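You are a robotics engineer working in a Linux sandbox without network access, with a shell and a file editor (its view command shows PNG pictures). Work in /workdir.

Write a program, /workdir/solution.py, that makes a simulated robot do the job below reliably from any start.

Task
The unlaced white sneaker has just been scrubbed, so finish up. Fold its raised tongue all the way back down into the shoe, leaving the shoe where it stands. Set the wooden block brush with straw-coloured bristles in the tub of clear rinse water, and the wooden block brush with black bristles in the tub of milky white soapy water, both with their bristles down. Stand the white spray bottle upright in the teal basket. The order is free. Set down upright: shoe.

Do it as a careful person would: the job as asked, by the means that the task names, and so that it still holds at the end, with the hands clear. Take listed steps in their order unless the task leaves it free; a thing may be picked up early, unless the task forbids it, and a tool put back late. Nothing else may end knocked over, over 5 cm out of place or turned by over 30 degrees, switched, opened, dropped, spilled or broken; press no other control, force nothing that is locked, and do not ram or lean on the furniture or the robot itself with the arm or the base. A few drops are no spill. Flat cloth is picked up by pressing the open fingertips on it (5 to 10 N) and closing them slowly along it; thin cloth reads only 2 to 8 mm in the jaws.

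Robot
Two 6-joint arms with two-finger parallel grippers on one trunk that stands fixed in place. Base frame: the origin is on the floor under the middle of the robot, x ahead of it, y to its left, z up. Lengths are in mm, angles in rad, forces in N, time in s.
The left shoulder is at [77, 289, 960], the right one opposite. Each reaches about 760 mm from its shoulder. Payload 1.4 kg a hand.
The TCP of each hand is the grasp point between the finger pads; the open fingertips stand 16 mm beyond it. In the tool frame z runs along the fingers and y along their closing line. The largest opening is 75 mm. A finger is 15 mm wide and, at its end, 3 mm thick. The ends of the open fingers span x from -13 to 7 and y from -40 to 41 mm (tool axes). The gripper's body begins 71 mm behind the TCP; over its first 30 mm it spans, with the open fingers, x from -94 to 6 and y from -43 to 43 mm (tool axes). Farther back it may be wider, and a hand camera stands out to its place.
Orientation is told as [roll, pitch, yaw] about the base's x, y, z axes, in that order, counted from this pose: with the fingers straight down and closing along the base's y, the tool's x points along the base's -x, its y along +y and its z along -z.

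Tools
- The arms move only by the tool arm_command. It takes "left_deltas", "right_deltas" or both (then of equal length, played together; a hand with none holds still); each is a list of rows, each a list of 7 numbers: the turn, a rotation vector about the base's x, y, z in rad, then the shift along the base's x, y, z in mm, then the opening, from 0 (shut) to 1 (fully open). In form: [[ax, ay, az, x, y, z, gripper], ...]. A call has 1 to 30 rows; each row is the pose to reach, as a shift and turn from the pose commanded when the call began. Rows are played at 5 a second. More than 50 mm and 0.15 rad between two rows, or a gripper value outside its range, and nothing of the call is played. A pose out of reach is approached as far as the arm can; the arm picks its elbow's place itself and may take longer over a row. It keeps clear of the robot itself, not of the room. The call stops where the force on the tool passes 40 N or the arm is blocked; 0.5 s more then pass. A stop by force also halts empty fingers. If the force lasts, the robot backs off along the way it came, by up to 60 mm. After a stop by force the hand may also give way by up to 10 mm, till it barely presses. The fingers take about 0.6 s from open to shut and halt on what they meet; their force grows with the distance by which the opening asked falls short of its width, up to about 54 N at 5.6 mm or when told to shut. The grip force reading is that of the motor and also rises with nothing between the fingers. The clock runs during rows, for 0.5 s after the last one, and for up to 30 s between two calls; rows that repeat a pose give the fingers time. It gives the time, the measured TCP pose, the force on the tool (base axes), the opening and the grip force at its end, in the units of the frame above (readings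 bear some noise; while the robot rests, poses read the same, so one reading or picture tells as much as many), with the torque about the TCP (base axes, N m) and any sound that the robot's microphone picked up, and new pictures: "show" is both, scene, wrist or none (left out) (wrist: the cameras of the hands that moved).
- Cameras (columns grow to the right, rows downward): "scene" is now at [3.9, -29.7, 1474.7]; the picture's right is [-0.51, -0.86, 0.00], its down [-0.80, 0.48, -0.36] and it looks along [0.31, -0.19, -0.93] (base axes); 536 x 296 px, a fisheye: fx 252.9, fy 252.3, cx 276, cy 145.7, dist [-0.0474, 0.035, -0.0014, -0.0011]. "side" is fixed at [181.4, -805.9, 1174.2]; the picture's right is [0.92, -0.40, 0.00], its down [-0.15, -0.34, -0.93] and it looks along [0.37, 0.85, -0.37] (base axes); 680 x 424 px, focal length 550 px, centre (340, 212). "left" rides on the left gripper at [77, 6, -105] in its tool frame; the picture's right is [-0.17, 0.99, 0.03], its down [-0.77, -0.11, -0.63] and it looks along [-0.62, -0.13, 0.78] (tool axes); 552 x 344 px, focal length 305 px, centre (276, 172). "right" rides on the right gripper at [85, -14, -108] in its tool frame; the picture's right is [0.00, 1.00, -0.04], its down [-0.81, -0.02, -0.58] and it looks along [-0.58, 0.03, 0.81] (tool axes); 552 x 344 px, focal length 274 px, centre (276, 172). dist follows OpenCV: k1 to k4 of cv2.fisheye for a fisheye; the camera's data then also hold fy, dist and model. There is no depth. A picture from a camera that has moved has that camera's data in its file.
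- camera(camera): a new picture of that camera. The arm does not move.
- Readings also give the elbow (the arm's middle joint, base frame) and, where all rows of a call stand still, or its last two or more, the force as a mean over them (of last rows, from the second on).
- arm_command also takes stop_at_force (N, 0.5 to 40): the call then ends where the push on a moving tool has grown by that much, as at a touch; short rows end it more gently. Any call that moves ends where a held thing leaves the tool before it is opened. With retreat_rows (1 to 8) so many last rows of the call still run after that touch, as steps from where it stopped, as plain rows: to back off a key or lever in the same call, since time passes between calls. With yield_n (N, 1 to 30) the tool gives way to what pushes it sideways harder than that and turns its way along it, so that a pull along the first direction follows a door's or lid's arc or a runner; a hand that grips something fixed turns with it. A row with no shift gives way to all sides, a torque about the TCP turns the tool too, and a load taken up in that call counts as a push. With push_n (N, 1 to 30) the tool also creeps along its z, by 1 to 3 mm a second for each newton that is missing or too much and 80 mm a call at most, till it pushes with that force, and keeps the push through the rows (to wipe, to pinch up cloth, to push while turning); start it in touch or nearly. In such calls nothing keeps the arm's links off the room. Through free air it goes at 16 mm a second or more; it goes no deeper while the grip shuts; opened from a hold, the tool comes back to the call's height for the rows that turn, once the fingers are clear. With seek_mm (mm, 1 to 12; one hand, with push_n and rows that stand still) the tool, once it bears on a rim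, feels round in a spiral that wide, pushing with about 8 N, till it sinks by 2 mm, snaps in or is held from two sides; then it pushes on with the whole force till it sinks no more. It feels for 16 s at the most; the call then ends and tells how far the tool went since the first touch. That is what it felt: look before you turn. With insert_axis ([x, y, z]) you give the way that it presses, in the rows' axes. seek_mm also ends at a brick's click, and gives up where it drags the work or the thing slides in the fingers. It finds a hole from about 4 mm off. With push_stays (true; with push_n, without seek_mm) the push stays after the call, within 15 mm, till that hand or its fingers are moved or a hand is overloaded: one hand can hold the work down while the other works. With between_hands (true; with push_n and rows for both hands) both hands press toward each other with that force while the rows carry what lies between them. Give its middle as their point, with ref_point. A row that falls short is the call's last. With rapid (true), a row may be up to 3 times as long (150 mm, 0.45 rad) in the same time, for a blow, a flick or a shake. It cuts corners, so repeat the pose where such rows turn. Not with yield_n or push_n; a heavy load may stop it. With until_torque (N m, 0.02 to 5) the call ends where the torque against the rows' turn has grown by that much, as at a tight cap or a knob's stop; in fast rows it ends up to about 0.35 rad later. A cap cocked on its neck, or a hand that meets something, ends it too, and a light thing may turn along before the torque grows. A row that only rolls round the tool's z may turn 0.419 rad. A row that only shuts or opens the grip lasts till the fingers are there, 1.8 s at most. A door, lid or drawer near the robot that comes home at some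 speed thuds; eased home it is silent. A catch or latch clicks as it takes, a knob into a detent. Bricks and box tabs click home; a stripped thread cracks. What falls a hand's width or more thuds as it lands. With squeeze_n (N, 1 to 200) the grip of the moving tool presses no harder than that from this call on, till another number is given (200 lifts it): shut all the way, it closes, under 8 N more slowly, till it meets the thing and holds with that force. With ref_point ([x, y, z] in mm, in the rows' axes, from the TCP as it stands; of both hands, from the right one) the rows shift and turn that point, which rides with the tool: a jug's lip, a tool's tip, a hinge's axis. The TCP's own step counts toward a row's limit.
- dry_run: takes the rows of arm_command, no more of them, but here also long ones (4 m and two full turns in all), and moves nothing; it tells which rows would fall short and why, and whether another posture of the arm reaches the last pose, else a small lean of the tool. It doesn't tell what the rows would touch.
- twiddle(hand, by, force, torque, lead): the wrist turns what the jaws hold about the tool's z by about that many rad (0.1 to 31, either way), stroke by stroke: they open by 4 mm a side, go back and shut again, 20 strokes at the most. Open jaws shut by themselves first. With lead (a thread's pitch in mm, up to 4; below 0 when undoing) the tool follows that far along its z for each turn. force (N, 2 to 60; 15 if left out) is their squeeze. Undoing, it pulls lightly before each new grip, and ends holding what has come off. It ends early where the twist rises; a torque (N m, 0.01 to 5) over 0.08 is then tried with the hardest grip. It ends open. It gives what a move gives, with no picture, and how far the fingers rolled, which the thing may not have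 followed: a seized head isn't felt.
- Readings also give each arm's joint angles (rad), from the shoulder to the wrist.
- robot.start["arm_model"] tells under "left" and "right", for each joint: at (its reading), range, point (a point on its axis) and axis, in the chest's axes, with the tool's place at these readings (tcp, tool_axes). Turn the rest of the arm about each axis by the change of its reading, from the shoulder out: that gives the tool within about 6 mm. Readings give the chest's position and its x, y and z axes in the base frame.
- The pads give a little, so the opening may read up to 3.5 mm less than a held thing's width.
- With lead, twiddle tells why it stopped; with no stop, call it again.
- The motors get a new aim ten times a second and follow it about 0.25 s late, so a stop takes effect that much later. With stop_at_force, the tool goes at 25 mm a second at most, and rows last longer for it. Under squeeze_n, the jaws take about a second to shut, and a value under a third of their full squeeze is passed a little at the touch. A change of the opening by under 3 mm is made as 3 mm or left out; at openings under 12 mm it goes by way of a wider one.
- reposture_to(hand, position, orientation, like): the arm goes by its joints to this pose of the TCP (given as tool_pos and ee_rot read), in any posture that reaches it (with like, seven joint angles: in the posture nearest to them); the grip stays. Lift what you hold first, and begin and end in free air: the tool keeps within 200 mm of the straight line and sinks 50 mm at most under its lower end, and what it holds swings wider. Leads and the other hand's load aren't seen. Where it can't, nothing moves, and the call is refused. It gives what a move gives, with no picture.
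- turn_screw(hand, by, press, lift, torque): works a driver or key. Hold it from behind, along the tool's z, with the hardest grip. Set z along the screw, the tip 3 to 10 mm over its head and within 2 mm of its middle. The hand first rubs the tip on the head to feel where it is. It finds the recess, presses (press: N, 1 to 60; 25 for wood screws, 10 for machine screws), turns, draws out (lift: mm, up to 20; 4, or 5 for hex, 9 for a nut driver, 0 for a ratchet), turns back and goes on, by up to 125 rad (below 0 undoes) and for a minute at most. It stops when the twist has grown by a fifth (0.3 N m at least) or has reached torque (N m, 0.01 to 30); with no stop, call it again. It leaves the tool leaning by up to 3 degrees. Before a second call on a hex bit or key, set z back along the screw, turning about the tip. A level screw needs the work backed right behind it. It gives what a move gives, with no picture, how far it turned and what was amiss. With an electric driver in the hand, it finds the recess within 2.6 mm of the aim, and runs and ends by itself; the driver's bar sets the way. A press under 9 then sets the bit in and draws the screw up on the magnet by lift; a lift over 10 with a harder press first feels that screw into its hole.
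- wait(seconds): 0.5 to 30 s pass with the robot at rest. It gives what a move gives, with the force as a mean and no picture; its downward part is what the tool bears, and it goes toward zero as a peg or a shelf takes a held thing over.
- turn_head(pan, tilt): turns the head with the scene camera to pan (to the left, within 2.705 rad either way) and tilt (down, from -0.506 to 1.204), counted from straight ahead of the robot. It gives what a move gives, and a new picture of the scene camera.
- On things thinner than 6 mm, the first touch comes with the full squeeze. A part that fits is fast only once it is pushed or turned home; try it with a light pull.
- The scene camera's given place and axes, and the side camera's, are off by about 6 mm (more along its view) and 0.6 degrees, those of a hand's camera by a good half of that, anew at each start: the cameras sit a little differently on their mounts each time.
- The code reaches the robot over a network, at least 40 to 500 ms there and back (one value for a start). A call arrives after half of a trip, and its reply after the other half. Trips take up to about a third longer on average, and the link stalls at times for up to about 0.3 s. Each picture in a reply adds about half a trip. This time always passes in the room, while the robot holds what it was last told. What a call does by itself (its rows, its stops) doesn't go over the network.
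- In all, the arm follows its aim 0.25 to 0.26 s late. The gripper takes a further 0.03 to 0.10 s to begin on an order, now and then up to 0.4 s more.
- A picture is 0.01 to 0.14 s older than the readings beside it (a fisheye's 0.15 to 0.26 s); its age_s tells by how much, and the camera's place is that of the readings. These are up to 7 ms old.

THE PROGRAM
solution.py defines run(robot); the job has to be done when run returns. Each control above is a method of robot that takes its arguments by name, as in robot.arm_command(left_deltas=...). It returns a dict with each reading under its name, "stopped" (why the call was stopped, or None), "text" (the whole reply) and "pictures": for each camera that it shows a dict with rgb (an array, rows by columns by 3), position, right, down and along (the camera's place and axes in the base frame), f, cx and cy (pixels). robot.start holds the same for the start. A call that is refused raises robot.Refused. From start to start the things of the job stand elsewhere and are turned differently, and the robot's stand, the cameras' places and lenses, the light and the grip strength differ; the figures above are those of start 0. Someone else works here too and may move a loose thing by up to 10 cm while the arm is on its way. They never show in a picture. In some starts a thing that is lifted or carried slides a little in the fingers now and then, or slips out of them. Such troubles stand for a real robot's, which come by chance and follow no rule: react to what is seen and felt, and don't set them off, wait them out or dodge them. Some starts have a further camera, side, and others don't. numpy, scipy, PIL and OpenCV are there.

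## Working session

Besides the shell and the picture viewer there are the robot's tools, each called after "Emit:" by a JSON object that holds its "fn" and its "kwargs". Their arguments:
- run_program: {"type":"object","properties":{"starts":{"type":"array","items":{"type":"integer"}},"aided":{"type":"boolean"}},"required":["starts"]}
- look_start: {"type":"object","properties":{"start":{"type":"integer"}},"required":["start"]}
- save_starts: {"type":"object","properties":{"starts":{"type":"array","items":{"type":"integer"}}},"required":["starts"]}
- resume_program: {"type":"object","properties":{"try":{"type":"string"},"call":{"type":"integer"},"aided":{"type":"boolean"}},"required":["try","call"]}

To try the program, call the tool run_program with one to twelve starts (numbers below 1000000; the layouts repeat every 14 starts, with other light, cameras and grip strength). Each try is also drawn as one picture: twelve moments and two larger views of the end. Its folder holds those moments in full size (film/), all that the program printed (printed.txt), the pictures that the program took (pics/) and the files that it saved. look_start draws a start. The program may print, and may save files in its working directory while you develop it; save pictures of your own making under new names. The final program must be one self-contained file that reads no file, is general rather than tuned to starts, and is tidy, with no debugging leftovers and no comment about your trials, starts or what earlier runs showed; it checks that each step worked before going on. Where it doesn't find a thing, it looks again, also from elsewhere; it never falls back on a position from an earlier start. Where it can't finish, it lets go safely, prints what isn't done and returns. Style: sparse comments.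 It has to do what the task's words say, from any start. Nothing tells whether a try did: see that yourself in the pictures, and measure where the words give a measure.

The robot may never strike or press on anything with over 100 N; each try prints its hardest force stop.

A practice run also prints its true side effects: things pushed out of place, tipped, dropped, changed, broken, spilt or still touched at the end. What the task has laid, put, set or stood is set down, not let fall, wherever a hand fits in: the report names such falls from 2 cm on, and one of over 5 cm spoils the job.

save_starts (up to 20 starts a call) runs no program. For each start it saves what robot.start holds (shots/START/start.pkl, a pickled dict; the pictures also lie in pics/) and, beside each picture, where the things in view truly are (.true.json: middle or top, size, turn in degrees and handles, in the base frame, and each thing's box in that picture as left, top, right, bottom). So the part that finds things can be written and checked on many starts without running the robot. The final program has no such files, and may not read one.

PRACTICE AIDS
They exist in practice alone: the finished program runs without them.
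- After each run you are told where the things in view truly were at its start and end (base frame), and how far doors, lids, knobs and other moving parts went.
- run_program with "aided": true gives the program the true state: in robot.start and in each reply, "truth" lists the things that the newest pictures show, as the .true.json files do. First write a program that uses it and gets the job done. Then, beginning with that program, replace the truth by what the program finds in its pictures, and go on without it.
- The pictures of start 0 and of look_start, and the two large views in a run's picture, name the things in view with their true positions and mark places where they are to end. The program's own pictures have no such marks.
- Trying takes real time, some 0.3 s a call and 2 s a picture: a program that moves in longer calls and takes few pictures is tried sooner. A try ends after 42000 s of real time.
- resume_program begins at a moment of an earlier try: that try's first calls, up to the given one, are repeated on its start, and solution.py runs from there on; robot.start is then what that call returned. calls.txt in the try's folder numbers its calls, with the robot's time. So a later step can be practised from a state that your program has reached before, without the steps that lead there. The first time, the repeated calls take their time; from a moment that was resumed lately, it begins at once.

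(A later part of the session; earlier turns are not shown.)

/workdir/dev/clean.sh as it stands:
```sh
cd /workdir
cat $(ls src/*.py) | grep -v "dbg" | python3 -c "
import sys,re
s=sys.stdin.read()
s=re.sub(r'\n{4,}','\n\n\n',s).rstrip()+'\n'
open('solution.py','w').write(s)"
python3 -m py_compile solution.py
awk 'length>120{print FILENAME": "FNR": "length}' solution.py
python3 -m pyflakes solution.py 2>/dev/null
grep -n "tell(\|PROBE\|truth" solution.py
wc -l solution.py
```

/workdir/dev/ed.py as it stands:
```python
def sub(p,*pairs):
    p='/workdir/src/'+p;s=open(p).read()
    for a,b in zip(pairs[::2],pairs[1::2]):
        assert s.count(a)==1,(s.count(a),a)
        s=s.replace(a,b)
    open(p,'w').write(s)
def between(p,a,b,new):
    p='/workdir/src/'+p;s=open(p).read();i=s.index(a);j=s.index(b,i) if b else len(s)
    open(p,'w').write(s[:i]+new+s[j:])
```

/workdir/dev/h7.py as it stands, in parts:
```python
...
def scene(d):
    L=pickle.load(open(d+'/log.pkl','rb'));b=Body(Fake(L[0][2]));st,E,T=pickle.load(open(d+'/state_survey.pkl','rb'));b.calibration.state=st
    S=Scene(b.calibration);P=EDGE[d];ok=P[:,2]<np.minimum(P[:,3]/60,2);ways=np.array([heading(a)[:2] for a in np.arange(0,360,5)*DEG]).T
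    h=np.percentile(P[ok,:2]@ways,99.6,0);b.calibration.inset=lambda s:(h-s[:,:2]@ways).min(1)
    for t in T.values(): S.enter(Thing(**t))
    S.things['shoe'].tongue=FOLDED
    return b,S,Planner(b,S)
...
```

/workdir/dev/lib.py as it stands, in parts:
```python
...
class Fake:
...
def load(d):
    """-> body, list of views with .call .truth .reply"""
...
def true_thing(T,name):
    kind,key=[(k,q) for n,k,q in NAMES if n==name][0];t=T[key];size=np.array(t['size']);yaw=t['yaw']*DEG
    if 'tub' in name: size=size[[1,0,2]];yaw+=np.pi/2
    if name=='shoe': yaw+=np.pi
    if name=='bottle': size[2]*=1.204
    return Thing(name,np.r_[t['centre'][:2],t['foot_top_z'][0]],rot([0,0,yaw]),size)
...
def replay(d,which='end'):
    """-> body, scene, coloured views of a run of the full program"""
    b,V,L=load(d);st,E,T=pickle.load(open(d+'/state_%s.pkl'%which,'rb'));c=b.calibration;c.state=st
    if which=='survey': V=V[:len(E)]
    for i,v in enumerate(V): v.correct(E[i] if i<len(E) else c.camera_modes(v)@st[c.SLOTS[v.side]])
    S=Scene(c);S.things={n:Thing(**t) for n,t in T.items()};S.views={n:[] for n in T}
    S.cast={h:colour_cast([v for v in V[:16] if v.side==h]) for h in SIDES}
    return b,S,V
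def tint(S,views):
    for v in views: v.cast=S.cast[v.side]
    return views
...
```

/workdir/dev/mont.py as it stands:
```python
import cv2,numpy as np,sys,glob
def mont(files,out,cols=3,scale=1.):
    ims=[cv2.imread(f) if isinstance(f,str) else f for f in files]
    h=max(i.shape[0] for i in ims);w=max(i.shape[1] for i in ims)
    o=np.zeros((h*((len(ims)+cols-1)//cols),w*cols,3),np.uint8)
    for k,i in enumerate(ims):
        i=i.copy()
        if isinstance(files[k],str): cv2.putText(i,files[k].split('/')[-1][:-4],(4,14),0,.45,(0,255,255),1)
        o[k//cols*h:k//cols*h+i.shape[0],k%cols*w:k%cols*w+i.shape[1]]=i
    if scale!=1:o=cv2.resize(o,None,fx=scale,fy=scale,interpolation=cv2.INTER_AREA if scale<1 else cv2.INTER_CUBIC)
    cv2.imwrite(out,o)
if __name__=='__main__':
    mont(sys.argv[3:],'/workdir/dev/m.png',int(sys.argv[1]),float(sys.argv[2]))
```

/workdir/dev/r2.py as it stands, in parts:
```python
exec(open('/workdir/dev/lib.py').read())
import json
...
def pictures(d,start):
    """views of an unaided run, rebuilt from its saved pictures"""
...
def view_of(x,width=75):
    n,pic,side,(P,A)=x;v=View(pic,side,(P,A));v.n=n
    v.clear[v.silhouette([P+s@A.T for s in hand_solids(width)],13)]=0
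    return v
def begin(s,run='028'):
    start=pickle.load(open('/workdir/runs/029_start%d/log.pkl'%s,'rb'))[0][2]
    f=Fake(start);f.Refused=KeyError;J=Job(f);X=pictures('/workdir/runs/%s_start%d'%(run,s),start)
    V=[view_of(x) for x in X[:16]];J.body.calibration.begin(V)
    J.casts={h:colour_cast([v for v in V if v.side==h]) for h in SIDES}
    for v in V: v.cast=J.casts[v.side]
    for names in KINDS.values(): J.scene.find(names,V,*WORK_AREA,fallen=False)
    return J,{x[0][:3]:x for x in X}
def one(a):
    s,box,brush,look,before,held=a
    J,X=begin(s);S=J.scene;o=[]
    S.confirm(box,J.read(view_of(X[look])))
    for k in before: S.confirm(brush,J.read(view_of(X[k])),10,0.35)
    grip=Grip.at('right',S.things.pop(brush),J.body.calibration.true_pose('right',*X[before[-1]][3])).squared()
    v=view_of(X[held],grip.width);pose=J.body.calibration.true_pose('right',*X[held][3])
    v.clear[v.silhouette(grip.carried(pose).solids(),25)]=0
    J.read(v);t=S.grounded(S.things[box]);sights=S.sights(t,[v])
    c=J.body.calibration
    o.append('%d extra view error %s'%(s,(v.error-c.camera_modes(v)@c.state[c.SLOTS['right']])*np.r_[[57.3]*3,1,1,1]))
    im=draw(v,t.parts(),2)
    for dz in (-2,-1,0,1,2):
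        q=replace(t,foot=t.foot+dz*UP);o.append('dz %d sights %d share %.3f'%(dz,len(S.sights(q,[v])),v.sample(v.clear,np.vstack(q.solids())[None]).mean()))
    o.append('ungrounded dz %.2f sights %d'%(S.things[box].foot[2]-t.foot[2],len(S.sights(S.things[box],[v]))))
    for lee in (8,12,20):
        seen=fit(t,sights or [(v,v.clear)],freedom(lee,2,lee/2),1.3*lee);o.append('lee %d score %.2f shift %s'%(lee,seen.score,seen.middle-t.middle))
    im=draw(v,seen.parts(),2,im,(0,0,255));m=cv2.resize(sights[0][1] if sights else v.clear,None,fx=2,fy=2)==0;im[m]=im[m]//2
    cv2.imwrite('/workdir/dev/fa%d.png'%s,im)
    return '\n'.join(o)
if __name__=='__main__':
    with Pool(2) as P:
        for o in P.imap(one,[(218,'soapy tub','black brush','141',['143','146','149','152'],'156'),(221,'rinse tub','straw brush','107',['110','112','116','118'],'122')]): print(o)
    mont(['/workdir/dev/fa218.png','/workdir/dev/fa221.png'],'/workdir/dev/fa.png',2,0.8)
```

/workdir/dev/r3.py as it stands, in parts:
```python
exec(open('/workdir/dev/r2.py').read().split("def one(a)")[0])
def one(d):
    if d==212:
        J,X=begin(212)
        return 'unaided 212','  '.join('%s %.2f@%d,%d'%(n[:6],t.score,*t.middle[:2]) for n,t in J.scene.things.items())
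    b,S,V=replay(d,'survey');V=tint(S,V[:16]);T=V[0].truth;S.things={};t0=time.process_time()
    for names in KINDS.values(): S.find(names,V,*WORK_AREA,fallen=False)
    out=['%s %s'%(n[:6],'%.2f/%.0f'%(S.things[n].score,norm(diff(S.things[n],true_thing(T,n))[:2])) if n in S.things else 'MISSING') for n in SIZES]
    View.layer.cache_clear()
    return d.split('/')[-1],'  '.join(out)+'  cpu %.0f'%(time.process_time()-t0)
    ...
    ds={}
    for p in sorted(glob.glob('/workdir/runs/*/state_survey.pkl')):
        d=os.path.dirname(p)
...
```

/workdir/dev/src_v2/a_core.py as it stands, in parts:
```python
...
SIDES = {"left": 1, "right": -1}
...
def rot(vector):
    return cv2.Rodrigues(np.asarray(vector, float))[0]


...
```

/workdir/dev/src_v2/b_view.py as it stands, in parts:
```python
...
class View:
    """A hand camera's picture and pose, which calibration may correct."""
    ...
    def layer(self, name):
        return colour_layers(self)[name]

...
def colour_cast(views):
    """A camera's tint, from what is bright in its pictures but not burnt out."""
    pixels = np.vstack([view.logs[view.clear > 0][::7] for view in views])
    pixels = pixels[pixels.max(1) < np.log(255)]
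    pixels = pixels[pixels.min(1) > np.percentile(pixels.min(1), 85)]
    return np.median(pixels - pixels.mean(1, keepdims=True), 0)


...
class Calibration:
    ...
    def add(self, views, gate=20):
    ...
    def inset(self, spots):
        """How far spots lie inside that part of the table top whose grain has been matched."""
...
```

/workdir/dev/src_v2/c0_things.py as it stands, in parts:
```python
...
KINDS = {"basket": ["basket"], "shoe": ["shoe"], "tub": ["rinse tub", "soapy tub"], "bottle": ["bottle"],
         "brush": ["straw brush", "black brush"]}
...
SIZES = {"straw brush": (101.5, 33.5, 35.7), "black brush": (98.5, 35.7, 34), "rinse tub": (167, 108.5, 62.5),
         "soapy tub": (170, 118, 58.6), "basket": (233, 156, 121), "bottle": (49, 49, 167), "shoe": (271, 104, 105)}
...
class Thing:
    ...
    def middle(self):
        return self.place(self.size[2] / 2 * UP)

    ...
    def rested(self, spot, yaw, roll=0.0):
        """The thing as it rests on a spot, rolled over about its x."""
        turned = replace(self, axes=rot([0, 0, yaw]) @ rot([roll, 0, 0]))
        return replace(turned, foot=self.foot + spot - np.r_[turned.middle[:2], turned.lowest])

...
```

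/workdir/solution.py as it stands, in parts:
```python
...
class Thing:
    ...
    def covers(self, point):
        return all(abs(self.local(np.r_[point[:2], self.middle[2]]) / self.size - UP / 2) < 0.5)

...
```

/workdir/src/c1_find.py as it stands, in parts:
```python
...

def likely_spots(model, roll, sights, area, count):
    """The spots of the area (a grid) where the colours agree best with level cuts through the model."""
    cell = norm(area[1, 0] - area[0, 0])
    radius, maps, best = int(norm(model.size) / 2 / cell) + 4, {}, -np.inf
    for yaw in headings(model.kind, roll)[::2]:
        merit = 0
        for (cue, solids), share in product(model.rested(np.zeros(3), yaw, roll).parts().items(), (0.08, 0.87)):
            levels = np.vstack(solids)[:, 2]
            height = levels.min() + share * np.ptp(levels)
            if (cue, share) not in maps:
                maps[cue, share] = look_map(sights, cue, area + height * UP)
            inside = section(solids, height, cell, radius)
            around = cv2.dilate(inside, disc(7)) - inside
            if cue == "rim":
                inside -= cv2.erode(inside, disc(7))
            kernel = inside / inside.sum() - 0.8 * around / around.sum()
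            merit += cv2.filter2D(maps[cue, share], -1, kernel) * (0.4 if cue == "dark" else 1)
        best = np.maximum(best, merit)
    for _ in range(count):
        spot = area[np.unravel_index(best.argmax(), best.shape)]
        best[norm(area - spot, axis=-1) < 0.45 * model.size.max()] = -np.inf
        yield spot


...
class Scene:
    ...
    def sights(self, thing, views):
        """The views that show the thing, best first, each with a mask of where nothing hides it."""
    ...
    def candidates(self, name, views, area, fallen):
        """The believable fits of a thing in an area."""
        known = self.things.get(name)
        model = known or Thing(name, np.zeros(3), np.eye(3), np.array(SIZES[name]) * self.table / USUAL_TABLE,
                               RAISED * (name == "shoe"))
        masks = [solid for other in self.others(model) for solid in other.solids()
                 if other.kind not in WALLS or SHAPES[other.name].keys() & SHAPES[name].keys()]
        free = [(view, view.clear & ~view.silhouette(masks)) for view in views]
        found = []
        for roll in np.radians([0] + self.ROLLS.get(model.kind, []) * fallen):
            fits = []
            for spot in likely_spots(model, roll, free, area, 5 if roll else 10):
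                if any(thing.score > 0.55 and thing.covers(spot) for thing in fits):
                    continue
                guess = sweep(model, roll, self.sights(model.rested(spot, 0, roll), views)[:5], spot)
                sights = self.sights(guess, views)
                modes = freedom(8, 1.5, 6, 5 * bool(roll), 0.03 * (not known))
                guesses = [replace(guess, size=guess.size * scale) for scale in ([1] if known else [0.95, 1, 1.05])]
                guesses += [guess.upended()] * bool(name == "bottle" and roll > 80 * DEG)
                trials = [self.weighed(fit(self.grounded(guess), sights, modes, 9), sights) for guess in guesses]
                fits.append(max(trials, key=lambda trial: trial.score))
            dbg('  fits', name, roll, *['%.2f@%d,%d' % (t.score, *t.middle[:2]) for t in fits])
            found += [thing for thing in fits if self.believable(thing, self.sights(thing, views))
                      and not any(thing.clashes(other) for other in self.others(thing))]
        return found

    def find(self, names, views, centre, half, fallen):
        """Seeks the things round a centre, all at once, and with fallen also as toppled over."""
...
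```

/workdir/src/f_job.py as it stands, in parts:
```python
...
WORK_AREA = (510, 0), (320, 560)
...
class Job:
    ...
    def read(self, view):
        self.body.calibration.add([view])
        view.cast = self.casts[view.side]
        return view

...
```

```bash
cd /workdir && cat > dev/r4.py <<'E'
exec(open('/workdir/dev/r2.py').read().split("def one(a)")[0])
_ls=likely_spots
def one(seed):
    rng=np.random.default_rng(seed)
    start=pickle.load(open('/workdir/runs/029_start212/log.pkl','rb'))[0][2]
    _,VA,_=load('/workdir/runs/029_start212')
    f=Fake(start);f.Refused=KeyError;J=Job(f);X=pictures('/workdir/runs/028_start212',start)[:16]
    if seed: X=[(n,p,s,(P+rng.uniform(-.05,.05,3),rot(rng.uniform(-5e-4,5e-4,3))@A)) for n,p,s,(P,A) in X]
    V=[view_of(x) for x in X]
    for v,a in zip(V,VA): v.clear=a.clear.copy()
    J.body.calibration.begin(V)
    J.casts={h:colour_cast([v for v in V if v.side==h]) for h in SIDES}
    for v in V: v.cast=J.casts[v.side]
    o=[]
    for count in (5,10):
        globals()['likely_spots']=lambda m,r,s,a,c:_ls(m,r,s,a,count)
        globals()['dbg']=lambda *a:o.append('   '+' '.join(map(str,a))) if a[1]=='straw brush' else None
        J.scene.things={}
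        for names in KINDS.values(): J.scene.find(names,V,*WORK_AREA,fallen=False)
        o.append('seed %d limit %d: '%(seed,count)+'  '.join('%s %.2f@%d,%d'%(n[:6],t.score,*t.middle[:2]) for n,t in J.scene.things.items()))
    View.layer.cache_clear()
    return '\n'.join(o)
if __name__=='__main__':
    with Pool(2) as P:
        for o in P.imap(one,range(6)): print(o,flush=True)
E
export OMP_NUM_THREADS=1 OPENBLAS_NUM_THREADS=1; time python3 dev/r4.py
```

```text
     fits straw brush 0.0 0.75@465,-196 0.40@219,589 0.52@458,-216 0.82@514,-273 0.23@223,488
seed 0 limit 5: basket 0.67@662,218  shoe 0.58@594,0  rinse  0.62@708,-297  soapy  0.52@701,-142  bottle 0.61@398,244  straw  0.82@514,-273  black  0.98@465,-196
     fits straw brush 0.0 0.75@465,-196 0.40@219,589 0.52@458,-216 0.82@514,-273 0.23@223,488 0.22@223,488 0.18@338,-523 0.59@499,-280
seed 0 limit 10: basket 0.67@662,218  shoe 0.58@594,0  rinse  0.62@708,-297  soapy  0.52@701,-142  bottle 0.61@398,244  straw  0.82@514,-273  black  0.98@465,-196
     fits straw brush 0.0 0.75@465,-196 0.60@219,590 0.52@458,-216 0.82@514,-273 0.23@222,489
seed 1 limit 5: basket 0.65@662,219  shoe 0.59@594,0  rinse  0.62@710,-297  soapy  0.51@702,-141  bottle 0.61@398,244  straw  0.82@514,-273  black  0.98@465,-196
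     fits straw brush 0.0 0.75@465,-196 0.60@219,590 0.52@458,-216 0.82@514,-273 0.23@222,489 0.23@222,489 0.18@338,-524 0.60@502,-279
seed 1 limit 10: basket 0.65@662,219  shoe 0.59@594,0  rinse  0.62@710,-297  soapy  0.51@702,-141  bottle 0.61@398,244  straw  0.82@514,-273  black  0.98@465,-196
     fits straw brush 0.0 0.75@465,-196 0.61@219,593 0.52@458,-216 0.82@514,-273 0.23@222,490
seed 2 limit 5: basket 0.64@663,220  shoe 0.59@594,0  rinse  0.62@710,-297  soapy  0.50@703,-142  bottle 0.61@398,244  straw  0.82@514,-273  black  0.98@465,-196
     fits straw brush 0.0 0.75@465,-196 0.61@219,593 0.52@458,-216 0.82@514,-273 0.23@222,490 0.23@222,490 0.18@338,-523 0.60@502,-279
seed 2 limit 10: basket 0.64@663,220  shoe 0.59@594,0  rinse  0.62@710,-297  soapy  0.50@703,-142  bottle 0.61@398,244  straw  0.82@514,-273  black  0.98@465,-196
     fits straw brush 0.0 0.74@465,-196 0.56@218,581 0.52@458,-215 0.82@513,-273
seed 3 limit 5: basket 0.67@662,218  shoe 0.58@594,0  rinse  0.62@708,-297  soapy  0.51@701,-142  bottle 0.62@398,243  straw  0.82@513,-273  black  0.98@465,-196
     fits straw brush 0.0 0.74@465,-196 0.56@218,581 0.52@458,-215 0.82@513,-273 0.22@223,488 0.18@338,-523 0.59@499,-280
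seed 3 limit 10: basket 0.67@662,218  shoe 0.58@594,0  rinse  0.62@708,-297  soapy  0.51@701,-142  bottle 0.62@398,243  straw  0.82@513,-273  black  0.98@465,-196
     fits straw brush 0.0 0.75@465,-196 0.60@220,590 0.52@458,-216 0.82@514,-273 0.23@223,486
seed 4 limit 5: basket 0.66@662,218  shoe 0.59@594,0  rinse  0.62@710,-297  soapy  0.50@702,-142  bottle 0.61@398,243  straw  0.82@514,-273  black  0.97@465,-196
     fits straw brush 0.0 0.75@465,-196 0.60@220,590 0.52@458,-216 0.82@514,-273 0.23@223,486 0.23@223,486 0.18@338,-523 0.60@502,-279
seed 4 limit 10: basket 0.66@662,218  shoe 0.59@594,0  rinse  0.62@710,-297  soapy  0.50@702,-142  bottle 0.61@398,243  straw  0.82@514,-273  black  0.98@465,-196
     fits straw brush 0.0 0.75@465,-196 0.57@218,581 0.52@458,-216 0.82@514,-273
seed 5 limit 5: basket 0.67@663,218  shoe 0.59@594,0  rinse  0.63@709,-297  soapy  0.54@701,-141  bottle 0.62@398,243  straw  0.82@514,-273  black  0.98@465,-196
     fits straw brush 0.0 0.75@465,-196 0.57@218,581 0.52@458,-216 0.82@514,-273 0.23@224,485 0.18@338,-523 0.59@499,-280
seed 5 limit 10: basket 0.67@663,218  shoe 0.59@594,0  rinse  0.63@709,-297  soapy  0.54@701,-141  bottle 0.62@398,243  straw  0.82@514,-273  black  0.98@465,-196
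real	3m46.319s
user	7m25.027s
sys	0m1.252s
```

```bash
cd /workdir && cat > dev/r5.py <<'E'
exec(open('/workdir/dev/lib.py').read())
from multiprocessing import Pool
def one(d):
    b,S,V=replay(d,'survey');V=tint(S,V[:16]);T=V[0].truth;c=b.calibration
    c.views,c.links=[],[];c.add(V,25)
    ins=c.inset(np.array([true_thing(T,n).foot for n in SIZES]+[[219,585,c.table]]))
    extra=''
    if '212' in d:
        t=S.things['straw brush'].rested(np.array([219,588,c.table]),0.);extra=' sights of box %d'%len(S.sights(t,V))
    return d.split('/')[-1],' '.join('%5.0f'%x for x in ins)+extra
if __name__=='__main__':
    ds={}
    for p in sorted(glob.glob('/workdir/runs/*/state_survey.pkl')):
        d=os.path.dirname(p)
        if d.split('/')[-1]>='015' and not '023'<=d.split('/')[-1]<'027': ds[d.split('start')[-1]]=d
    print(list(SIZES),'box')
    with Pool(2) as P:
        for d,o in P.imap(one,ds.values()): print('%-13s'%d,o,flush=True)
E
export OMP_NUM_THREADS=1 OPENBLAS_NUM_THREADS=1; time python3 dev/r5.py
```

```text
['straw brush', 'black brush', 'rinse tub', 'soapy tub', 'basket', 'bottle', 'shoe'] box
027_start100    141   102   -49   -53   -71    42    34  -335
016_start101     30    65   279   166     5    59   238  -289
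027_start102    103   139   275   246   -27    -6   167  -359
022_start103    121   109   261   265    45    21   209  -355
021_start104    116    61   287   275   -11    38   183  -425
021_start105     86    28   154   246   -46   -73   175  -278
022_start106    125    35   258   130    57    60   229  -260
027_start107     80   100   178   296   -37   -31   186  -353
022_start108     51   166   224   304    71    46   228  -286
016_start109     53   101   276   168   -17    -4   196  -309
016_start110     12   123   251   294    17   -41   198  -373
022_start111    152    54   145   242     9    53   198  -272
027_start112     75    58   191   255    35   147   226  -377
016_start113     97    68   293   273    27    34   210  -341
017_start114    148   106   -40   -44   -77    29    34  -356
017_start115     65    89   299   181   -11    60   227  -293
017_start120    138    33   256   125    30    24   227  -304
022_start129     57    77   289   161     6    56   245  -302
021_start130    105   141   247   264   -12    24   181  -325
018_start131    123   110   262   267    58    19   207  -336
018_start134     98    33   256    92    54    55   227  -276
018_start136     49   165   222   302    45    43   225  -298
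018_start137     54   101   298   211    20     7   238  -284
021_start205     78    97   195   295     9    35   229  -296
021_start2      146   104   135   206   -15    36   203  -342
021_start4      101   137   255   274     6    47   200  -304
021_start9       72   100   163   274   -37   -27   185  -340
029_start212    143   101   -32   -36   -53    37    56  -337 sights of box 2
029_start218    138    30   252   146    48    43   225  -282
029_start221     41    98   297   183    -3     5   210  -266
real	1m9.635s
user	2m10.551s
sys	0m4.958s
```

```bash
cd /workdir && grep -q "off_table" src/c1_find.py || python3 - <<'E'
exec(open('/workdir/dev/ed.py').read())
sub('c1_find.py',
'''                if any(thing.score > 0.55 and thing.covers(spot) for thing in fits):
''','''                off_table = self.calibration.inset(spot[None])[0] < -170
                if off_table or any(thing.score > 0.55 and thing.covers(spot) for thing in fits):
''')
E
cd /workdir; export OMP_NUM_THREADS=1 OPENBLAS_NUM_THREADS=1; python3 - <<'E'
exec(open('/workdir/dev/r2.py').read().split("def one(a)")[0])
def dbg(*a): print(*a)
J,X=begin(212)
print('  '.join('%s %.2f@%d,%d'%(n[:6],t.score,*t.middle[:2]) for n,t in J.scene.things.items()))
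E
sh dev/clean.sh; grep -c dbg solution.py; diff dev/solution_v2.py solution.py
```

```text
  fits basket 0.0 0.68@662,219 0.66@663,219 0.58@663,215 0.10@813,206 0.11@639,210
  fits shoe 0.0 0.59@594,0 0.29@662,-222 0.25@755,-278 0.07@236,21 0.18@647,-91 0.16@613,-301 0.06@212,-161
  fits rinse tub 0.0 0.62@709,-297 0.20@664,-125 0.29@656,-128 0.28@656,-128 0.08@409,177 0.29@742,-143 0.11@247,17
  fits soapy tub 0.0 0.38@713,-301 0.25@657,-124 0.34@716,-305 0.50@702,-142 0.25@693,-304 0.06@256,-2
  fits bottle 0.0 0.62@398,244 0.10@496,-277 0.11@537,-274 0.09@243,-7 0.18@649,-329 0.06@218,133 0.15@242,-328
  fits straw brush 0.0 0.75@465,-196 0.52@458,-216 0.82@514,-273 0.18@338,-523 0.60@501,-279
  fits black brush 0.0 0.97@465,-196 0.53@458,-217 0.58@514,-273 0.45@502,-278 0.14@339,-526
basket 0.68@662,219  shoe 0.59@594,0  rinse  0.62@709,-297  soapy  0.50@702,-142  bottle 0.62@398,244  straw  0.82@514,-273  black  0.97@465,-196
1643 solution.py
0
898,899c898,900
<             for spot in likely_spots(model, roll, free, area, 5):
<                 if any(thing.score > 0.55 and thing.covers(spot) for thing in fits):
---
>             for spot in likely_spots(model, roll, free, area, 5 if roll else 10):
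>                 off_table = self.calibration.inset(spot[None])[0] < -170
>                 if off_table or any(thing.score > 0.55 and thing.covers(spot) for thing in fits):
921,922c922,923
<     def find_again(self, name, views, half):
<         """Seeks a lost thing round its last place, together with its look-alike if that has left its own."""
---
>     def find_again(self, name, views, centre, half):
>         """Seeks a lost thing round a centre, together with its look-alike if that has left its place."""
928c929
<         self.find([each for each in KINDS[thing.kind] if each in self.lost], views, thing.middle, half, fallen=True)
---
>         self.find([each for each in KINDS[thing.kind] if each in self.lost], views, centre, half, fallen=True)
1414c1415
<             if not self.scene.find_again(name, views, 200):
---
>             if not self.scene.find_again(name, views, thing.middle, 200):
1416c1417
<                 if not self.scene.find_again(name, views, 360):
---
>                 if not any(self.scene.find_again(name, views, *area) for area in ((thing.middle, 360), WORK_AREA)):
1464c1465,1466
<         if box and self.scene.sights(box, [view]) and not self.scene.shows(box.name, view, 20, 0.15):
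---
>         in_sight = box and self.scene.sights(self.scene.grounded(box), [view])
>         if in_sight and not (self.scene.shows(box.name, view, 10, 0.4) or self.scene.shows(box.name, view, 20, 0.15)):
```

Emit:
{"fn": "run_program", "kwargs": {"starts": [224,225,226,227,228,229,230,231,232,233,234,235]}}

```text
start 224: the program ran to its end; ended at 362 s after 158 calls; force stops 0; side effects: none; picture: runs/030_start224/film.png
truly, at the start (base frame, mm): sneaker tongue middle [507.0, -7.0, 830.0], turned to 96.9 degrees (shut 0.0, open 115.0); pale shoe brush middle [418.0, -286.0, 721.0], turned -123.0 degrees; rinse box top [632.0, -304.0, 708.0], turned -111.0 degrees; black bristle brush middle [407.0, -46.0, 720.0], turned -56.0 degrees; suds box top [662.0, -164.0, 708.0], turned -81.0 degrees; shoe cleaner bottle middle [507.0, 78.0, 772.0], turned 17.0 degrees; shoe cleaner spray button middle [507.0, 78.0, 860.0], slid to -0.0 (shut 0.0, open 5.0); shoe cleaner spray top middle [507.0, 78.0, 837.0], turned 17.0 degrees; unlaced white sneaker middle [591.0, -17.0, 756.0], turned 173.0 degrees
truly, at the end (base frame, mm): sneaker tongue middle [601.0, -19.0, 799.0], turned to -0.0 degrees (shut 0.0, open 115.0); pale shoe brush middle [636.0, -305.0, 725.0], turned 159.0 degrees; rinse box top [632.0, -304.0, 708.0], turned -111.0 degrees; black bristle brush middle [666.0, -161.0, 725.0], turned 9.0 degrees; suds box top [662.0, -164.0, 708.0], turned -81.0 degrees; shoe cleaner bottle middle [661.0, 178.0, 776.0], turned 79.0 degrees; basket top [661.0, 161.0, 709.0], turned -78.0 degrees
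truly, parts that move: sneaker tongue turns from 0 (shut) to 115 (open) degrees: 96.9 at the start, -0 to 96.9 on the way, -0 at the end; shoe cleaner spray button slides from 0 (shut) to 5 (open) mm: -0 at the start, -0 to -0 on the way, -0 at the end

start 225: the program ran to its end; ended at 445 s after 183 calls; force stops 0; side effects: none; picture: runs/030_start225/film.png
truly, at the start (base frame, mm): sneaker tongue middle [510.0, 26.0, 797.0], turned to 112.6 degrees (shut 0.0, open 115.0); pale shoe brush middle [463.0, -235.0, 702.0], turned 155.0 degrees; rinse box top [666.0, -243.0, 690.0], turned -90.0 degrees; black bristle brush middle [448.0, -78.0, 702.0], turned -168.0 degrees; suds box top [650.0, -104.0, 690.0], turned -88.0 degrees; shoe cleaner bottle middle [429.0, 95.0, 751.0], turned 10.0 degrees; shoe cleaner spray button middle [429.0, 95.0, 836.0], slid to -0.0 (shut 0.0, open 5.0); shoe cleaner spray top middle [429.0, 95.0, 814.0], turned 10.0 degrees; soapy water box middle [650.0, -104.0, 714.0], turned -88.0 degrees; rinse water box middle [666.0, -243.0, 714.0], turned -90.0 degrees; unlaced white sneaker middle [602.0, 52.0, 736.0], turned -165.0 degrees
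truly, at the end (base frame, mm): sneaker tongue middle [612.0, 54.0, 778.0], turned to -0.0 degrees (shut 0.0, open 115.0); pale shoe brush middle [669.0, -241.0, 706.0], turned -179.0 degrees; rinse box top [666.0, -243.0, 690.0], turned -90.0 degrees; black bristle brush middle [652.0, -100.0, 707.0], turned -178.0 degrees; suds box top [650.0, -104.0, 690.0], turned -88.0 degrees; shoe cleaner bottle middle [655.0, 243.0, 755.0], turned 34.0 degrees; basket top [651.0, 246.0, 690.0], turned 179.0 degrees
truly, parts that move: sneaker tongue turns from 0 (shut) to 115 (open) degrees: 112.6 at the start, -0 to 112.6 on the way, -0 at the end; shoe cleaner spray button slides from 0 (shut) to 5 (open) mm: -0 at the start, -0 to -0 on the way, -0 at the end
Setback: stopped in row 5 (right hand): the held thing left the tool; the commanded pose is now the measured one.

start 226: the program ran to its end; ended at 434 s after 191 calls; force stops 0; side effects: none; picture: runs/030_start226/film.png
truly, at the start (base frame, mm): sneaker tongue middle [497.0, -19.0, 916.0], turned to 100.4 degrees (shut 0.0, open 115.0); pale shoe brush middle [514.0, -273.0, 800.0], turned -154.0 degrees; rinse box top [707.0, -296.0, 784.0], turned -85.0 degrees; black bristle brush middle [465.0, -196.0, 799.0], turned 72.0 degrees; suds box top [697.0, -138.0, 784.0], turned -91.0 degrees; shoe cleaner bottle middle [398.0, 243.0, 854.0], turned 9.0 degrees; shoe cleaner spray top middle [398.0, 243.0, 927.0], turned 9.0 degrees; shoe cleaner spray button middle [398.0, 243.0, 952.0], slid to -0.0 (shut 0.0, open 6.0); teal basket middle [662.0, 218.0, 846.0], turned 95.0 degrees; rinse water box middle [707.0, -296.0, 815.0], turned -85.0 degrees; unlaced white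 sneaker middle [593.0, 0.0, 836.0], turned -169.0 degrees; soapy water box middle [697.0, -138.0, 813.0], turned -91.0 degrees; black trainer middle [726.0, -534.0, 836.0], turned 98.0 degrees
truly, at the end (base frame, mm): sneaker tongue middle [604.0, 2.0, 885.0], turned to -0.0 degrees (shut 0.0, open 115.0); pale shoe brush middle [712.0, -300.0, 804.0], turned -175.0 degrees; rinse box top [707.0, -296.0, 784.0], turned -85.0 degrees; black bristle brush middle [693.0, -139.0, 805.0], turned 0.0 degrees; suds box top [697.0, -138.0, 784.0], turned -91.0 degrees; shoe cleaner bottle middle [667.0, 214.0, 858.0], turned 19.0 degrees; basket top [662.0, 218.0, 784.0], turned 95.0 degrees
truly, parts that move: sneaker tongue turns from 0 (shut) to 115 (open) degrees: 100.4 at the start, -0 to 100.4 on the way, -0 at the end; shoe cleaner spray button slides from 0 (shut) to 6 (open) mm: -0 at the start, -0 to -0 on the way, -0 at the end

start 227: the program ran to its end; ended at 379 s after 174 calls; force stops 0; side effects: none; picture: runs/030_start227/film.png
truly, at the start (base frame, mm): sneaker tongue middle [414.0, -30.0, 911.0], turned to 100.4 degrees (shut 0.0, open 115.0); pale shoe brush middle [329.0, -333.0, 794.0], turned -23.0 degrees; rinse box top [548.0, -170.0, 780.0], turned -87.0 degrees; black bristle brush middle [340.0, -223.0, 793.0], turned -148.0 degrees; suds box top [538.0, -330.0, 780.0], turned 75.0 degrees; shoe cleaner bottle middle [335.0, 133.0, 850.0], turned 92.0 degrees; basket top [597.0, 217.0, 780.0], turned -10.0 degrees; soapy water box middle [538.0, -330.0, 806.0], turned 75.0 degrees; shoe cleaner spray top middle [335.0, 133.0, 922.0], turned 92.0 degrees; shoe cleaner spray button middle [335.0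, 133.0, 947.0], slid to -0.0 (shut 0.0, open 6.0); rinse water box middle [548.0, -170.0, 808.0], turned -87.0 degrees; teal basket middle [597.0, 217.0, 841.0], turned -10.0 degrees; black trainer middle [532.0, -564.0, 832.0], turned 84.0 degrees; unlaced white sneaker middle [508.0, -6.0, 832.0], turned -166.0 degrees; black trainer middle [651.0, -567.0, 832.0], turned 86.0 degrees
truly, at the end (base frame, mm): sneaker tongue middle [519.0, -4.0, 880.0], turned to -0.0 degrees (shut 0.0, open 115.0); pale shoe brush middle [550.0, -171.0, 798.0], turned 2.0 degrees; rinse box top [548.0, -170.0, 780.0], turned -87.0 degrees; black bristle brush middle [540.0, -331.0, 798.0], turned 164.0 degrees; suds box top [538.0, -330.0, 780.0], turned 75.0 degrees; shoe cleaner bottle middle [578.0, 219.0, 854.0], turned 112.0 degrees; black trainer middle [532.0, -564.0, 832.0], turned 84.0 degrees; soapy water box middle [538.0, -330.0, 806.0], turned 75.0 degrees
truly, parts that move: sneaker tongue turns from 0 (shut) to 115 (open) degrees: 100.4 at the start, -0 to 100.4 on the way, -0 at the end; shoe cleaner spray button slides from 0 (shut) to 6 (open) mm: -0 at the start, -0 to -0 on the way, -0 at the end
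Setback: the black brush is not where it was.

start 228: the program ran to its end; ended at 457 s after 198 calls; force stops 0; side effects: none; picture: runs/030_start228/film.png
truly, at the start (base frame, mm): sneaker tongue middle [489.0, 112.0, 799.0], turned to 112.8 degrees (shut 0.0, open 115.0); pale shoe brush middle [500.0, -203.0, 705.0], turned -89.0 degrees; rinse box top [678.0, -139.0, 692.0], turned -67.0 degrees; black bristle brush middle [526.0, -92.0, 703.0], turned -2.0 degrees; suds box top [685.0, -7.0, 692.0], turned -84.0 degrees; shoe cleaner bottle middle [443.0, 300.0, 754.0], turned 146.0 degrees; shoe cleaner spray button middle [443.0, 300.0, 839.0], slid to -0.0 (shut 0.0, open 5.0); shoe cleaner spray top middle [443.0, 300.0, 817.0], turned 146.0 degrees
truly, at the end (base frame, mm): sneaker tongue middle [596.0, 115.0, 780.0], turned to -0.0 degrees (shut 0.0, open 115.0); pale shoe brush middle [684.0, -140.0, 709.0], turned -157.0 degrees; rinse box top [678.0, -139.0, 692.0], turned -67.0 degrees; black bristle brush middle [677.0, -6.0, 708.0], turned 8.0 degrees; suds box top [685.0, -7.0, 692.0], turned -84.0 degrees; shoe cleaner bottle middle [635.0, 301.0, 757.0], turned 145.0 degrees
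truly, parts that move: sneaker tongue turns from 0 (shut) to 115 (open) degrees: 112.8 at the start, -0 to 112.8 on the way, -0 at the end; shoe cleaner spray button slides from 0 (shut) to 5 (open) mm: -0 at the start, -0 to -0 on the way, -0 at the end
Setback: the black brush is not where it was.
Setback: stopped in row 5 (right hand): the held thing left the tool; the commanded pose is now the measured one.

start 229: the program ran to its end; ended at 350 s after 175 calls; force stops 0; side effects: none; picture: runs/030_start229/film.png
truly, at the start (base frame, mm): sneaker tongue middle [449.0, 24.0, 801.0], turned to 92.3 degrees (shut 0.0, open 115.0); pale shoe brush middle [452.0, -252.0, 695.0], turned 13.0 degrees; rinse box top [580.0, -112.0, 683.0], turned -56.0 degrees; black bristle brush middle [429.0, -135.0, 694.0], turned -7.0 degrees; suds box top [597.0, -261.0, 683.0], turned 89.0 degrees; shoe cleaner bottle middle [337.0, 37.0, 743.0], turned 101.0 degrees; shoe cleaner spray button middle [337.0, 37.0, 827.0], slid to -0.0 (shut 0.0, open 5.0); shoe cleaner spray top middle [337.0, 37.0, 806.0], turned 101.0 degrees; rinse water box middle [580.0, -112.0, 706.0], turned -56.0 degrees; unlaced white sneaker middle [525.0, 25.0, 728.0], turned -179.0 degrees; soapy water box middle [597.0, -261.0, 705.0], turned 89.0 degrees; teal basket middle [541.0, 204.0, 736.0], turned 85.0 degrees
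truly, at the end (base frame, mm): sneaker tongue middle [537.0, 24.0, 770.0], turned to -0.0 degrees (shut 0.0, open 115.0); pale shoe brush middle [580.0, -115.0, 698.0], turned 33.0 degrees; rinse box top [580.0, -112.0, 683.0], turned -56.0 degrees; black bristle brush middle [602.0, -259.0, 698.0], turned 0.0 degrees; suds box top [597.0, -261.0, 683.0], turned 89.0 degrees; shoe cleaner bottle middle [546.0, 199.0, 747.0], turned 122.0 degrees; basket top [541.0, 204.0, 683.0], turned 85.0 degrees
truly, parts that move: sneaker tongue turns from 0 (shut) to 115 (open) degrees: 92.3 at the start, -0 to 92.3 on the way, -0 at the end; shoe cleaner spray button slides from 0 (shut) to 5 (open) mm: -0 at the start, -0 to -0 on the way, -0 at the end
Setback: the black brush is not where it was.

start 230: the program ran to its end; ended at 368 s after 158 calls; force stops 0; side effects: none; picture: runs/030_start230/film.png
truly, at the start (base frame, mm): sneaker tongue middle [546.0, 3.0, 806.0], turned to 96.0 degrees (shut 0.0, open 115.0); pale shoe brush middle [513.0, -282.0, 701.0], turned 149.0 degrees; rinse box top [670.0, -88.0, 688.0], turned -73.0 degrees; black bristle brush middle [444.0, -129.0, 701.0], turned 24.0 degrees; suds box top [667.0, -224.0, 688.0], turned -89.0 degrees; shoe cleaner bottle middle [424.0, 117.0, 749.0], turned -28.0 degrees; basket top [518.0, 242.0, 688.0], turned 176.0 degrees; shoe cleaner spray button middle [424.0, 117.0, 834.0], slid to -0.0 (shut 0.0, open 5.0); shoe cleaner spray top middle [424.0, 117.0, 812.0], turned -28.0 degrees; teal basket middle [518.0, 242.0, 740.0], turned 176.0 degrees
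truly, at the end (base frame, mm): sneaker tongue middle [612.0, 65.0, 776.0], turned to -0.0 degrees (shut 0.0, open 115.0); pale shoe brush middle [672.0, -91.0, 704.0], turned -164.0 degrees; rinse box top [670.0, -88.0, 688.0], turned -73.0 degrees; black bristle brush middle [664.0, -221.0, 707.0], turned 2.0 degrees; suds box top [667.0, -224.0, 688.0], turned -89.0 degrees; shoe cleaner bottle middle [524.0, 238.0, 753.0], turned 42.0 degrees; basket top [518.0, 242.0, 688.0], turned 176.0 degrees
truly, parts that move: sneaker tongue turns from 0 (shut) to 115 (open) degrees: 96 at the start, -0 to 96 on the way, -0 at the end; shoe cleaner spray button slides from 0 (shut) to 5 (open) mm: -0 at the start, -0 to -0 on the way, -0 at the end

start 231: the program ran to its end; ended at 334 s after 161 calls; force stops 0; side effects: none; picture: runs/030_start231/film.png
truly, at the start (base frame, mm): sneaker tongue middle [452.0, 132.0, 911.0], turned to 97.4 degrees (shut 0.0, open 115.0); pale shoe brush middle [436.0, -289.0, 794.0], turned 46.0 degrees; rinse box top [668.0, -174.0, 779.0], turned -90.0 degrees; black bristle brush middle [353.0, -65.0, 793.0], turned 93.0 degrees; suds box top [636.0, -9.0, 779.0], turned -71.0 degrees; shoe cleaner bottle middle [309.0, 400.0, 848.0], turned 127.0 degrees; shoe cleaner spray top middle [309.0, 400.0, 920.0], turned 127.0 degrees; shoe cleaner spray button middle [309.0, 400.0, 944.0], slid to -0.0 (shut 0.0, open 6.0); teal basket middle [574.0, 357.0, 838.0], turned -63.0 degrees; unlaced white sneaker middle [546.0, 136.0, 830.0], turned -178.0 degrees; rinse water box middle [668.0, -174.0, 809.0], turned -90.0 degrees; black trainer middle [703.0, -404.0, 830.0], turned 100.0 degrees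; soapy water box middle [636.0, -9.0, 807.0], turned -71.0 degrees; black trainer middle [808.0, -371.0, 830.0], turned 97.0 degrees
truly, at the end (base frame, mm): sneaker tongue middle [558.0, 135.0, 878.0], turned to -0.0 degrees (shut 0.0, open 115.0); pale shoe brush middle [673.0, -177.0, 799.0], turned 0.0 degrees; rinse box top [668.0, -174.0, 779.0], turned -90.0 degrees; black bristle brush middle [637.0, -12.0, 799.0], turned 20.0 degrees; suds box top [636.0, -9.0, 779.0], turned -71.0 degrees; shoe cleaner bottle middle [579.0, 359.0, 852.0], turned 105.0 degrees; shoe cleaner spray button middle [579.0, 359.0, 948.0], slid to -0.0 (shut 0.0, open 6.0); shoe cleaner spray top middle [579.0, 359.0, 924.0], turned 105.0 degrees; teal basket middle [574.0, 357.0, 838.0], turned -63.0 degrees
truly, parts that move: sneaker tongue turns from 0 (shut) to 115 (open) degrees: 97.4 at the start, -0 to 97.4 on the way, -0 at the end; shoe cleaner spray button slides from 0 (shut) to 6 (open) mm: -0 at the start, -0 to -0 on the way, -0 at the end

start 232: the program ran to its end; ended at 325 s after 155 calls; force stops 0; side effects: none; picture: runs/030_start232/film.png
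truly, at the start (base frame, mm): sneaker tongue middle [393.0, 29.0, 903.0], turned to 100.4 degrees (shut 0.0, open 115.0); pale shoe brush middle [400.0, -294.0, 790.0], turned 121.0 degrees; rinse box top [505.0, -133.0, 775.0], turned -86.0 degrees; black bristle brush middle [283.0, -93.0, 788.0], turned -13.0 degrees; suds box top [552.0, -303.0, 774.0], turned -99.0 degrees; shoe cleaner bottle middle [350.0, 267.0, 843.0], turned -114.0 degrees; shoe cleaner spray top middle [350.0, 267.0, 913.0], turned -114.0 degrees; shoe cleaner spray button middle [350.0, 267.0, 938.0], slid to -0.0 (shut 0.0, open 6.0); teal basket middle [533.0, 234.0, 836.0], turned 97.0 degrees; soapy water box middle [552.0, -303.0, 800.0], turned -99.0 degrees; rinse water box middle [505.0, -133.0, 805.0], turned -86.0 degrees; black trainer middle [527.0, -526.0, 825.0], turned 88.0 degrees; unlaced white sneaker middle [488.0, 20.0, 825.0], turned 175.0 degrees; black trainer middle [640.0, -518.0, 825.0], turned 85.0 degrees
truly, at the end (base frame, mm): sneaker tongue middle [502.0, 17.0, 873.0], turned to -0.0 degrees (shut 0.0, open 115.0); pale shoe brush middle [511.0, -133.0, 795.0], turned -176.0 degrees; rinse box top [505.0, -133.0, 775.0], turned -86.0 degrees; black bristle brush middle [553.0, -303.0, 794.0], turned -8.0 degrees; suds box top [552.0, -303.0, 774.0], turned -99.0 degrees; shoe cleaner bottle middle [543.0, 234.0, 847.0], turned -118.0 degrees; black trainer middle [527.0, -526.0, 825.0], turned 88.0 degrees; sponge middle [482.0, -731.0, 787.0]; shoe cleaner spray button middle [543.0, 234.0, 942.0], slid to -0.0 (shut 0.0, open 6.0); shoe cleaner spray top middle [543.0, 234.0, 918.0], turned -118.0 degrees
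truly, parts that move: sneaker tongue turns from 0 (shut) to 115 (open) degrees: 100.4 at the start, -0 to 100.4 on the way, -0 at the end; shoe cleaner spray button slides from 0 (shut) to 6 (open) mm: -0 at the start, -0 to -0 on the way, -0 at the end

start 233: the program ran to its end; ended at 415 s after 169 calls; force stops 0; side effects: none; picture: runs/030_start233/film.png
truly, at the start (base frame, mm): sneaker tongue middle [454.0, 55.0, 902.0], turned to 94.9 degrees (shut 0.0, open 115.0); pale shoe brush middle [383.0, -231.0, 784.0], turned 3.0 degrees; rinse box top [623.0, -254.0, 769.0], turned -78.0 degrees; black bristle brush middle [402.0, -46.0, 783.0], turned 8.0 degrees; suds box top [622.0, -98.0, 769.0], turned 82.0 degrees; shoe cleaner bottle middle [387.0, 297.0, 838.0], turned -105.0 degrees; basket top [586.0, 272.0, 769.0], turned 16.0 degrees; shoe cleaner spray top middle [387.0, 297.0, 909.0], turned -105.0 degrees; shoe cleaner spray button middle [387.0, 297.0, 933.0], slid to -0.0 (shut 0.0, open 6.0); teal basket middle [586.0, 272.0, 830.0], turned 16.0 degrees; rinse water box middle [623.0, -254.0, 799.0], turned -78.0 degrees; black trainer middle [627.0, -486.0, 820.0], turned 88.0 degrees; unlaced white sneaker middle [544.0, 53.0, 820.0], turned 178.0 degrees; soapy water box middle [622.0, -98.0, 797.0], turned 82.0 degrees; black trainer middle [745.0, -470.0, 820.0], turned 91.0 degrees
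truly, at the end (base frame, mm): sneaker tongue middle [555.0, 52.0, 867.0], turned to -0.0 degrees (shut 0.0, open 115.0); pale shoe brush middle [623.0, -257.0, 789.0], turned 12.0 degrees; rinse box top [623.0, -254.0, 769.0], turned -78.0 degrees; black bristle brush middle [617.0, -95.0, 789.0], turned -7.0 degrees; suds box top [622.0, -98.0, 769.0], turned 82.0 degrees; shoe cleaner bottle middle [589.0, 271.0, 842.0], turned -104.0 degrees; basket top [586.0, 272.0, 769.0], turned 16.0 degrees
truly, parts that move: sneaker tongue turns from 0 (shut) to 115 (open) degrees: 94.9 at the start, -0 to 94.9 on the way, -0 at the end; shoe cleaner spray button slides from 0 (shut) to 6 (open) mm: -0 at the start, -0 to -0 on the way, -0 at the end
Setback: the straw brush is not where it was.

start 234: the program ran to its end; ended at 366 s after 157 calls; force stops 0; side effects: none; picture: runs/030_start234/film.png
truly, at the start (base frame, mm): sneaker tongue middle [416.0, 53.0, 808.0], turned to 109.6 degrees (shut 0.0, open 115.0); pale shoe brush middle [357.0, -251.0, 710.0], turned -28.0 degrees; rinse box top [529.0, -230.0, 697.0], turned -87.0 degrees; black bristle brush middle [459.0, -91.0, 710.0], turned -68.0 degrees; suds box top [597.0, -90.0, 697.0], turned -91.0 degrees; shoe cleaner bottle middle [329.0, 77.0, 759.0], turned -72.0 degrees; basket top [536.0, 252.0, 697.0], turned 4.0 degrees; shoe cleaner spray button middle [329.0, 77.0, 846.0], slid to -0.0 (shut 0.0, open 5.0); shoe cleaner spray top middle [329.0, 77.0, 824.0], turned -72.0 degrees; unlaced white sneaker middle [511.0, 62.0, 743.0], turned -175.0 degrees; teal basket middle [536.0, 252.0, 753.0], turned 4.0 degrees; rinse water box middle [529.0, -230.0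, 722.0], turned -87.0 degrees; soapy water box middle [597.0, -90.0, 722.0], turned -91.0 degrees
truly, at the end (base frame, mm): sneaker tongue middle [521.0, 62.0, 787.0], turned to -0.0 degrees (shut 0.0, open 115.0); pale shoe brush middle [532.0, -228.0, 713.0], turned 2.0 degrees; rinse box top [529.0, -230.0, 697.0], turned -87.0 degrees; black bristle brush middle [601.0, -86.0, 715.0], turned 0.0 degrees; suds box top [597.0, -90.0, 697.0], turned -91.0 degrees; shoe cleaner bottle middle [542.0, 247.0, 763.0], turned -34.0 degrees; basket top [536.0, 252.0, 697.0], turned 4.0 degrees
truly, parts that move: sneaker tongue turns from 0 (shut) to 115 (open) degrees: 109.6 at the start, -0 to 109.6 on the way, -0 at the end; shoe cleaner spray button slides from 0 (shut) to 5 (open) mm: -0 at the start, -0 to -0 on the way, -0 at the end

start 235: the program ran to its end; ended at 360 s after 151 calls; force stops 0; side effects: none; picture: runs/030_start235/film.png
truly, at the start (base frame, mm): sneaker tongue middle [413.0, 117.0, 901.0], turned to 113.5 degrees (shut 0.0, open 115.0); pale shoe brush middle [376.0, -313.0, 798.0], turned 49.0 degrees; rinse box top [599.0, -61.0, 782.0], turned -89.0 degrees; black bristle brush middle [395.0, -116.0, 795.0], turned 19.0 degrees; suds box top [613.0, -212.0, 781.0], turned -84.0 degrees; shoe cleaner bottle middle [289.0, 159.0, 851.0], turned -91.0 degrees; basket top [503.0, 315.0, 781.0], turned -171.0 degrees; shoe cleaner spray top middle [289.0, 159.0, 922.0], turned -91.0 degrees; shoe cleaner spray button middle [289.0, 159.0, 947.0], slid to -0.0 (shut 0.0, open 6.0); teal basket middle [503.0, 315.0, 839.0], turned -171.0 degrees; soapy water box middle [613.0, -212.0, 807.0],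 turned -84.0 degrees; black trainer middle [656.0, -436.0, 833.0], turned 99.0 degrees; unlaced white sneaker middle [520.0, 96.0, 833.0], turned 169.0 degrees; rinse water box middle [599.0, -61.0, 813.0], turned -89.0 degrees; black trainer middle [767.0, -421.0, 833.0], turned 97.0 degrees
truly, at the end (base frame, mm): sneaker tongue middle [532.0, 94.0, 881.0], turned to -0.0 degrees (shut 0.0, open 115.0); pale shoe brush middle [599.0, -61.0, 802.0], turned 1.0 degrees; rinse box top [599.0, -61.0, 782.0], turned -89.0 degrees; black bristle brush middle [614.0, -212.0, 801.0], turned 6.0 degrees; suds box top [613.0, -212.0, 781.0], turned -84.0 degrees; shoe cleaner bottle middle [485.0, 309.0, 855.0], turned -66.0 degrees; shoe cleaner spray button middle [485.0, 309.0, 951.0], slid to -0.0 (shut 0.0, open 6.0); shoe cleaner spray top middle [485.0, 309.0, 926.0], turned -66.0 degrees; teal basket middle [503.0, 315.0, 839.0], turned -171.0 degrees
truly, parts that move: sneaker tongue turns from 0 (shut) to 115 (open) degrees: 113.5 at the start, -0 to 113.5 on the way, -0 at the end; shoe cleaner spray button slides from 0 (shut) to 6 (open) mm: -0 at the start, -0 to -0 on the way, -0 at the end
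```

```bash
cd /workdir && cmp solution.py runs/030_start224/solution.py && echo same && cp solution.py dev/solution_v3.py; python3 - <<'E'
import cv2,glob,numpy as np
for part,starts in enumerate((range(224,230),range(230,236))):
    rows=[]
    for s in starts:
        f=sorted(glob.glob('runs/030_start%d/pics/*.png'%s))
        ims=[cv2.resize(cv2.imread(p),(331,206),interpolation=cv2.INTER_AREA) for p in f[-5:]]
        cv2.putText(ims[0],str(s),(4,18),0,.6,(0,255,255),2);rows.append(np.hstack(ims))
    cv2.imwrite('dev/end%d.png'%part,np.vstack(rows))
E
```

```text
same
```

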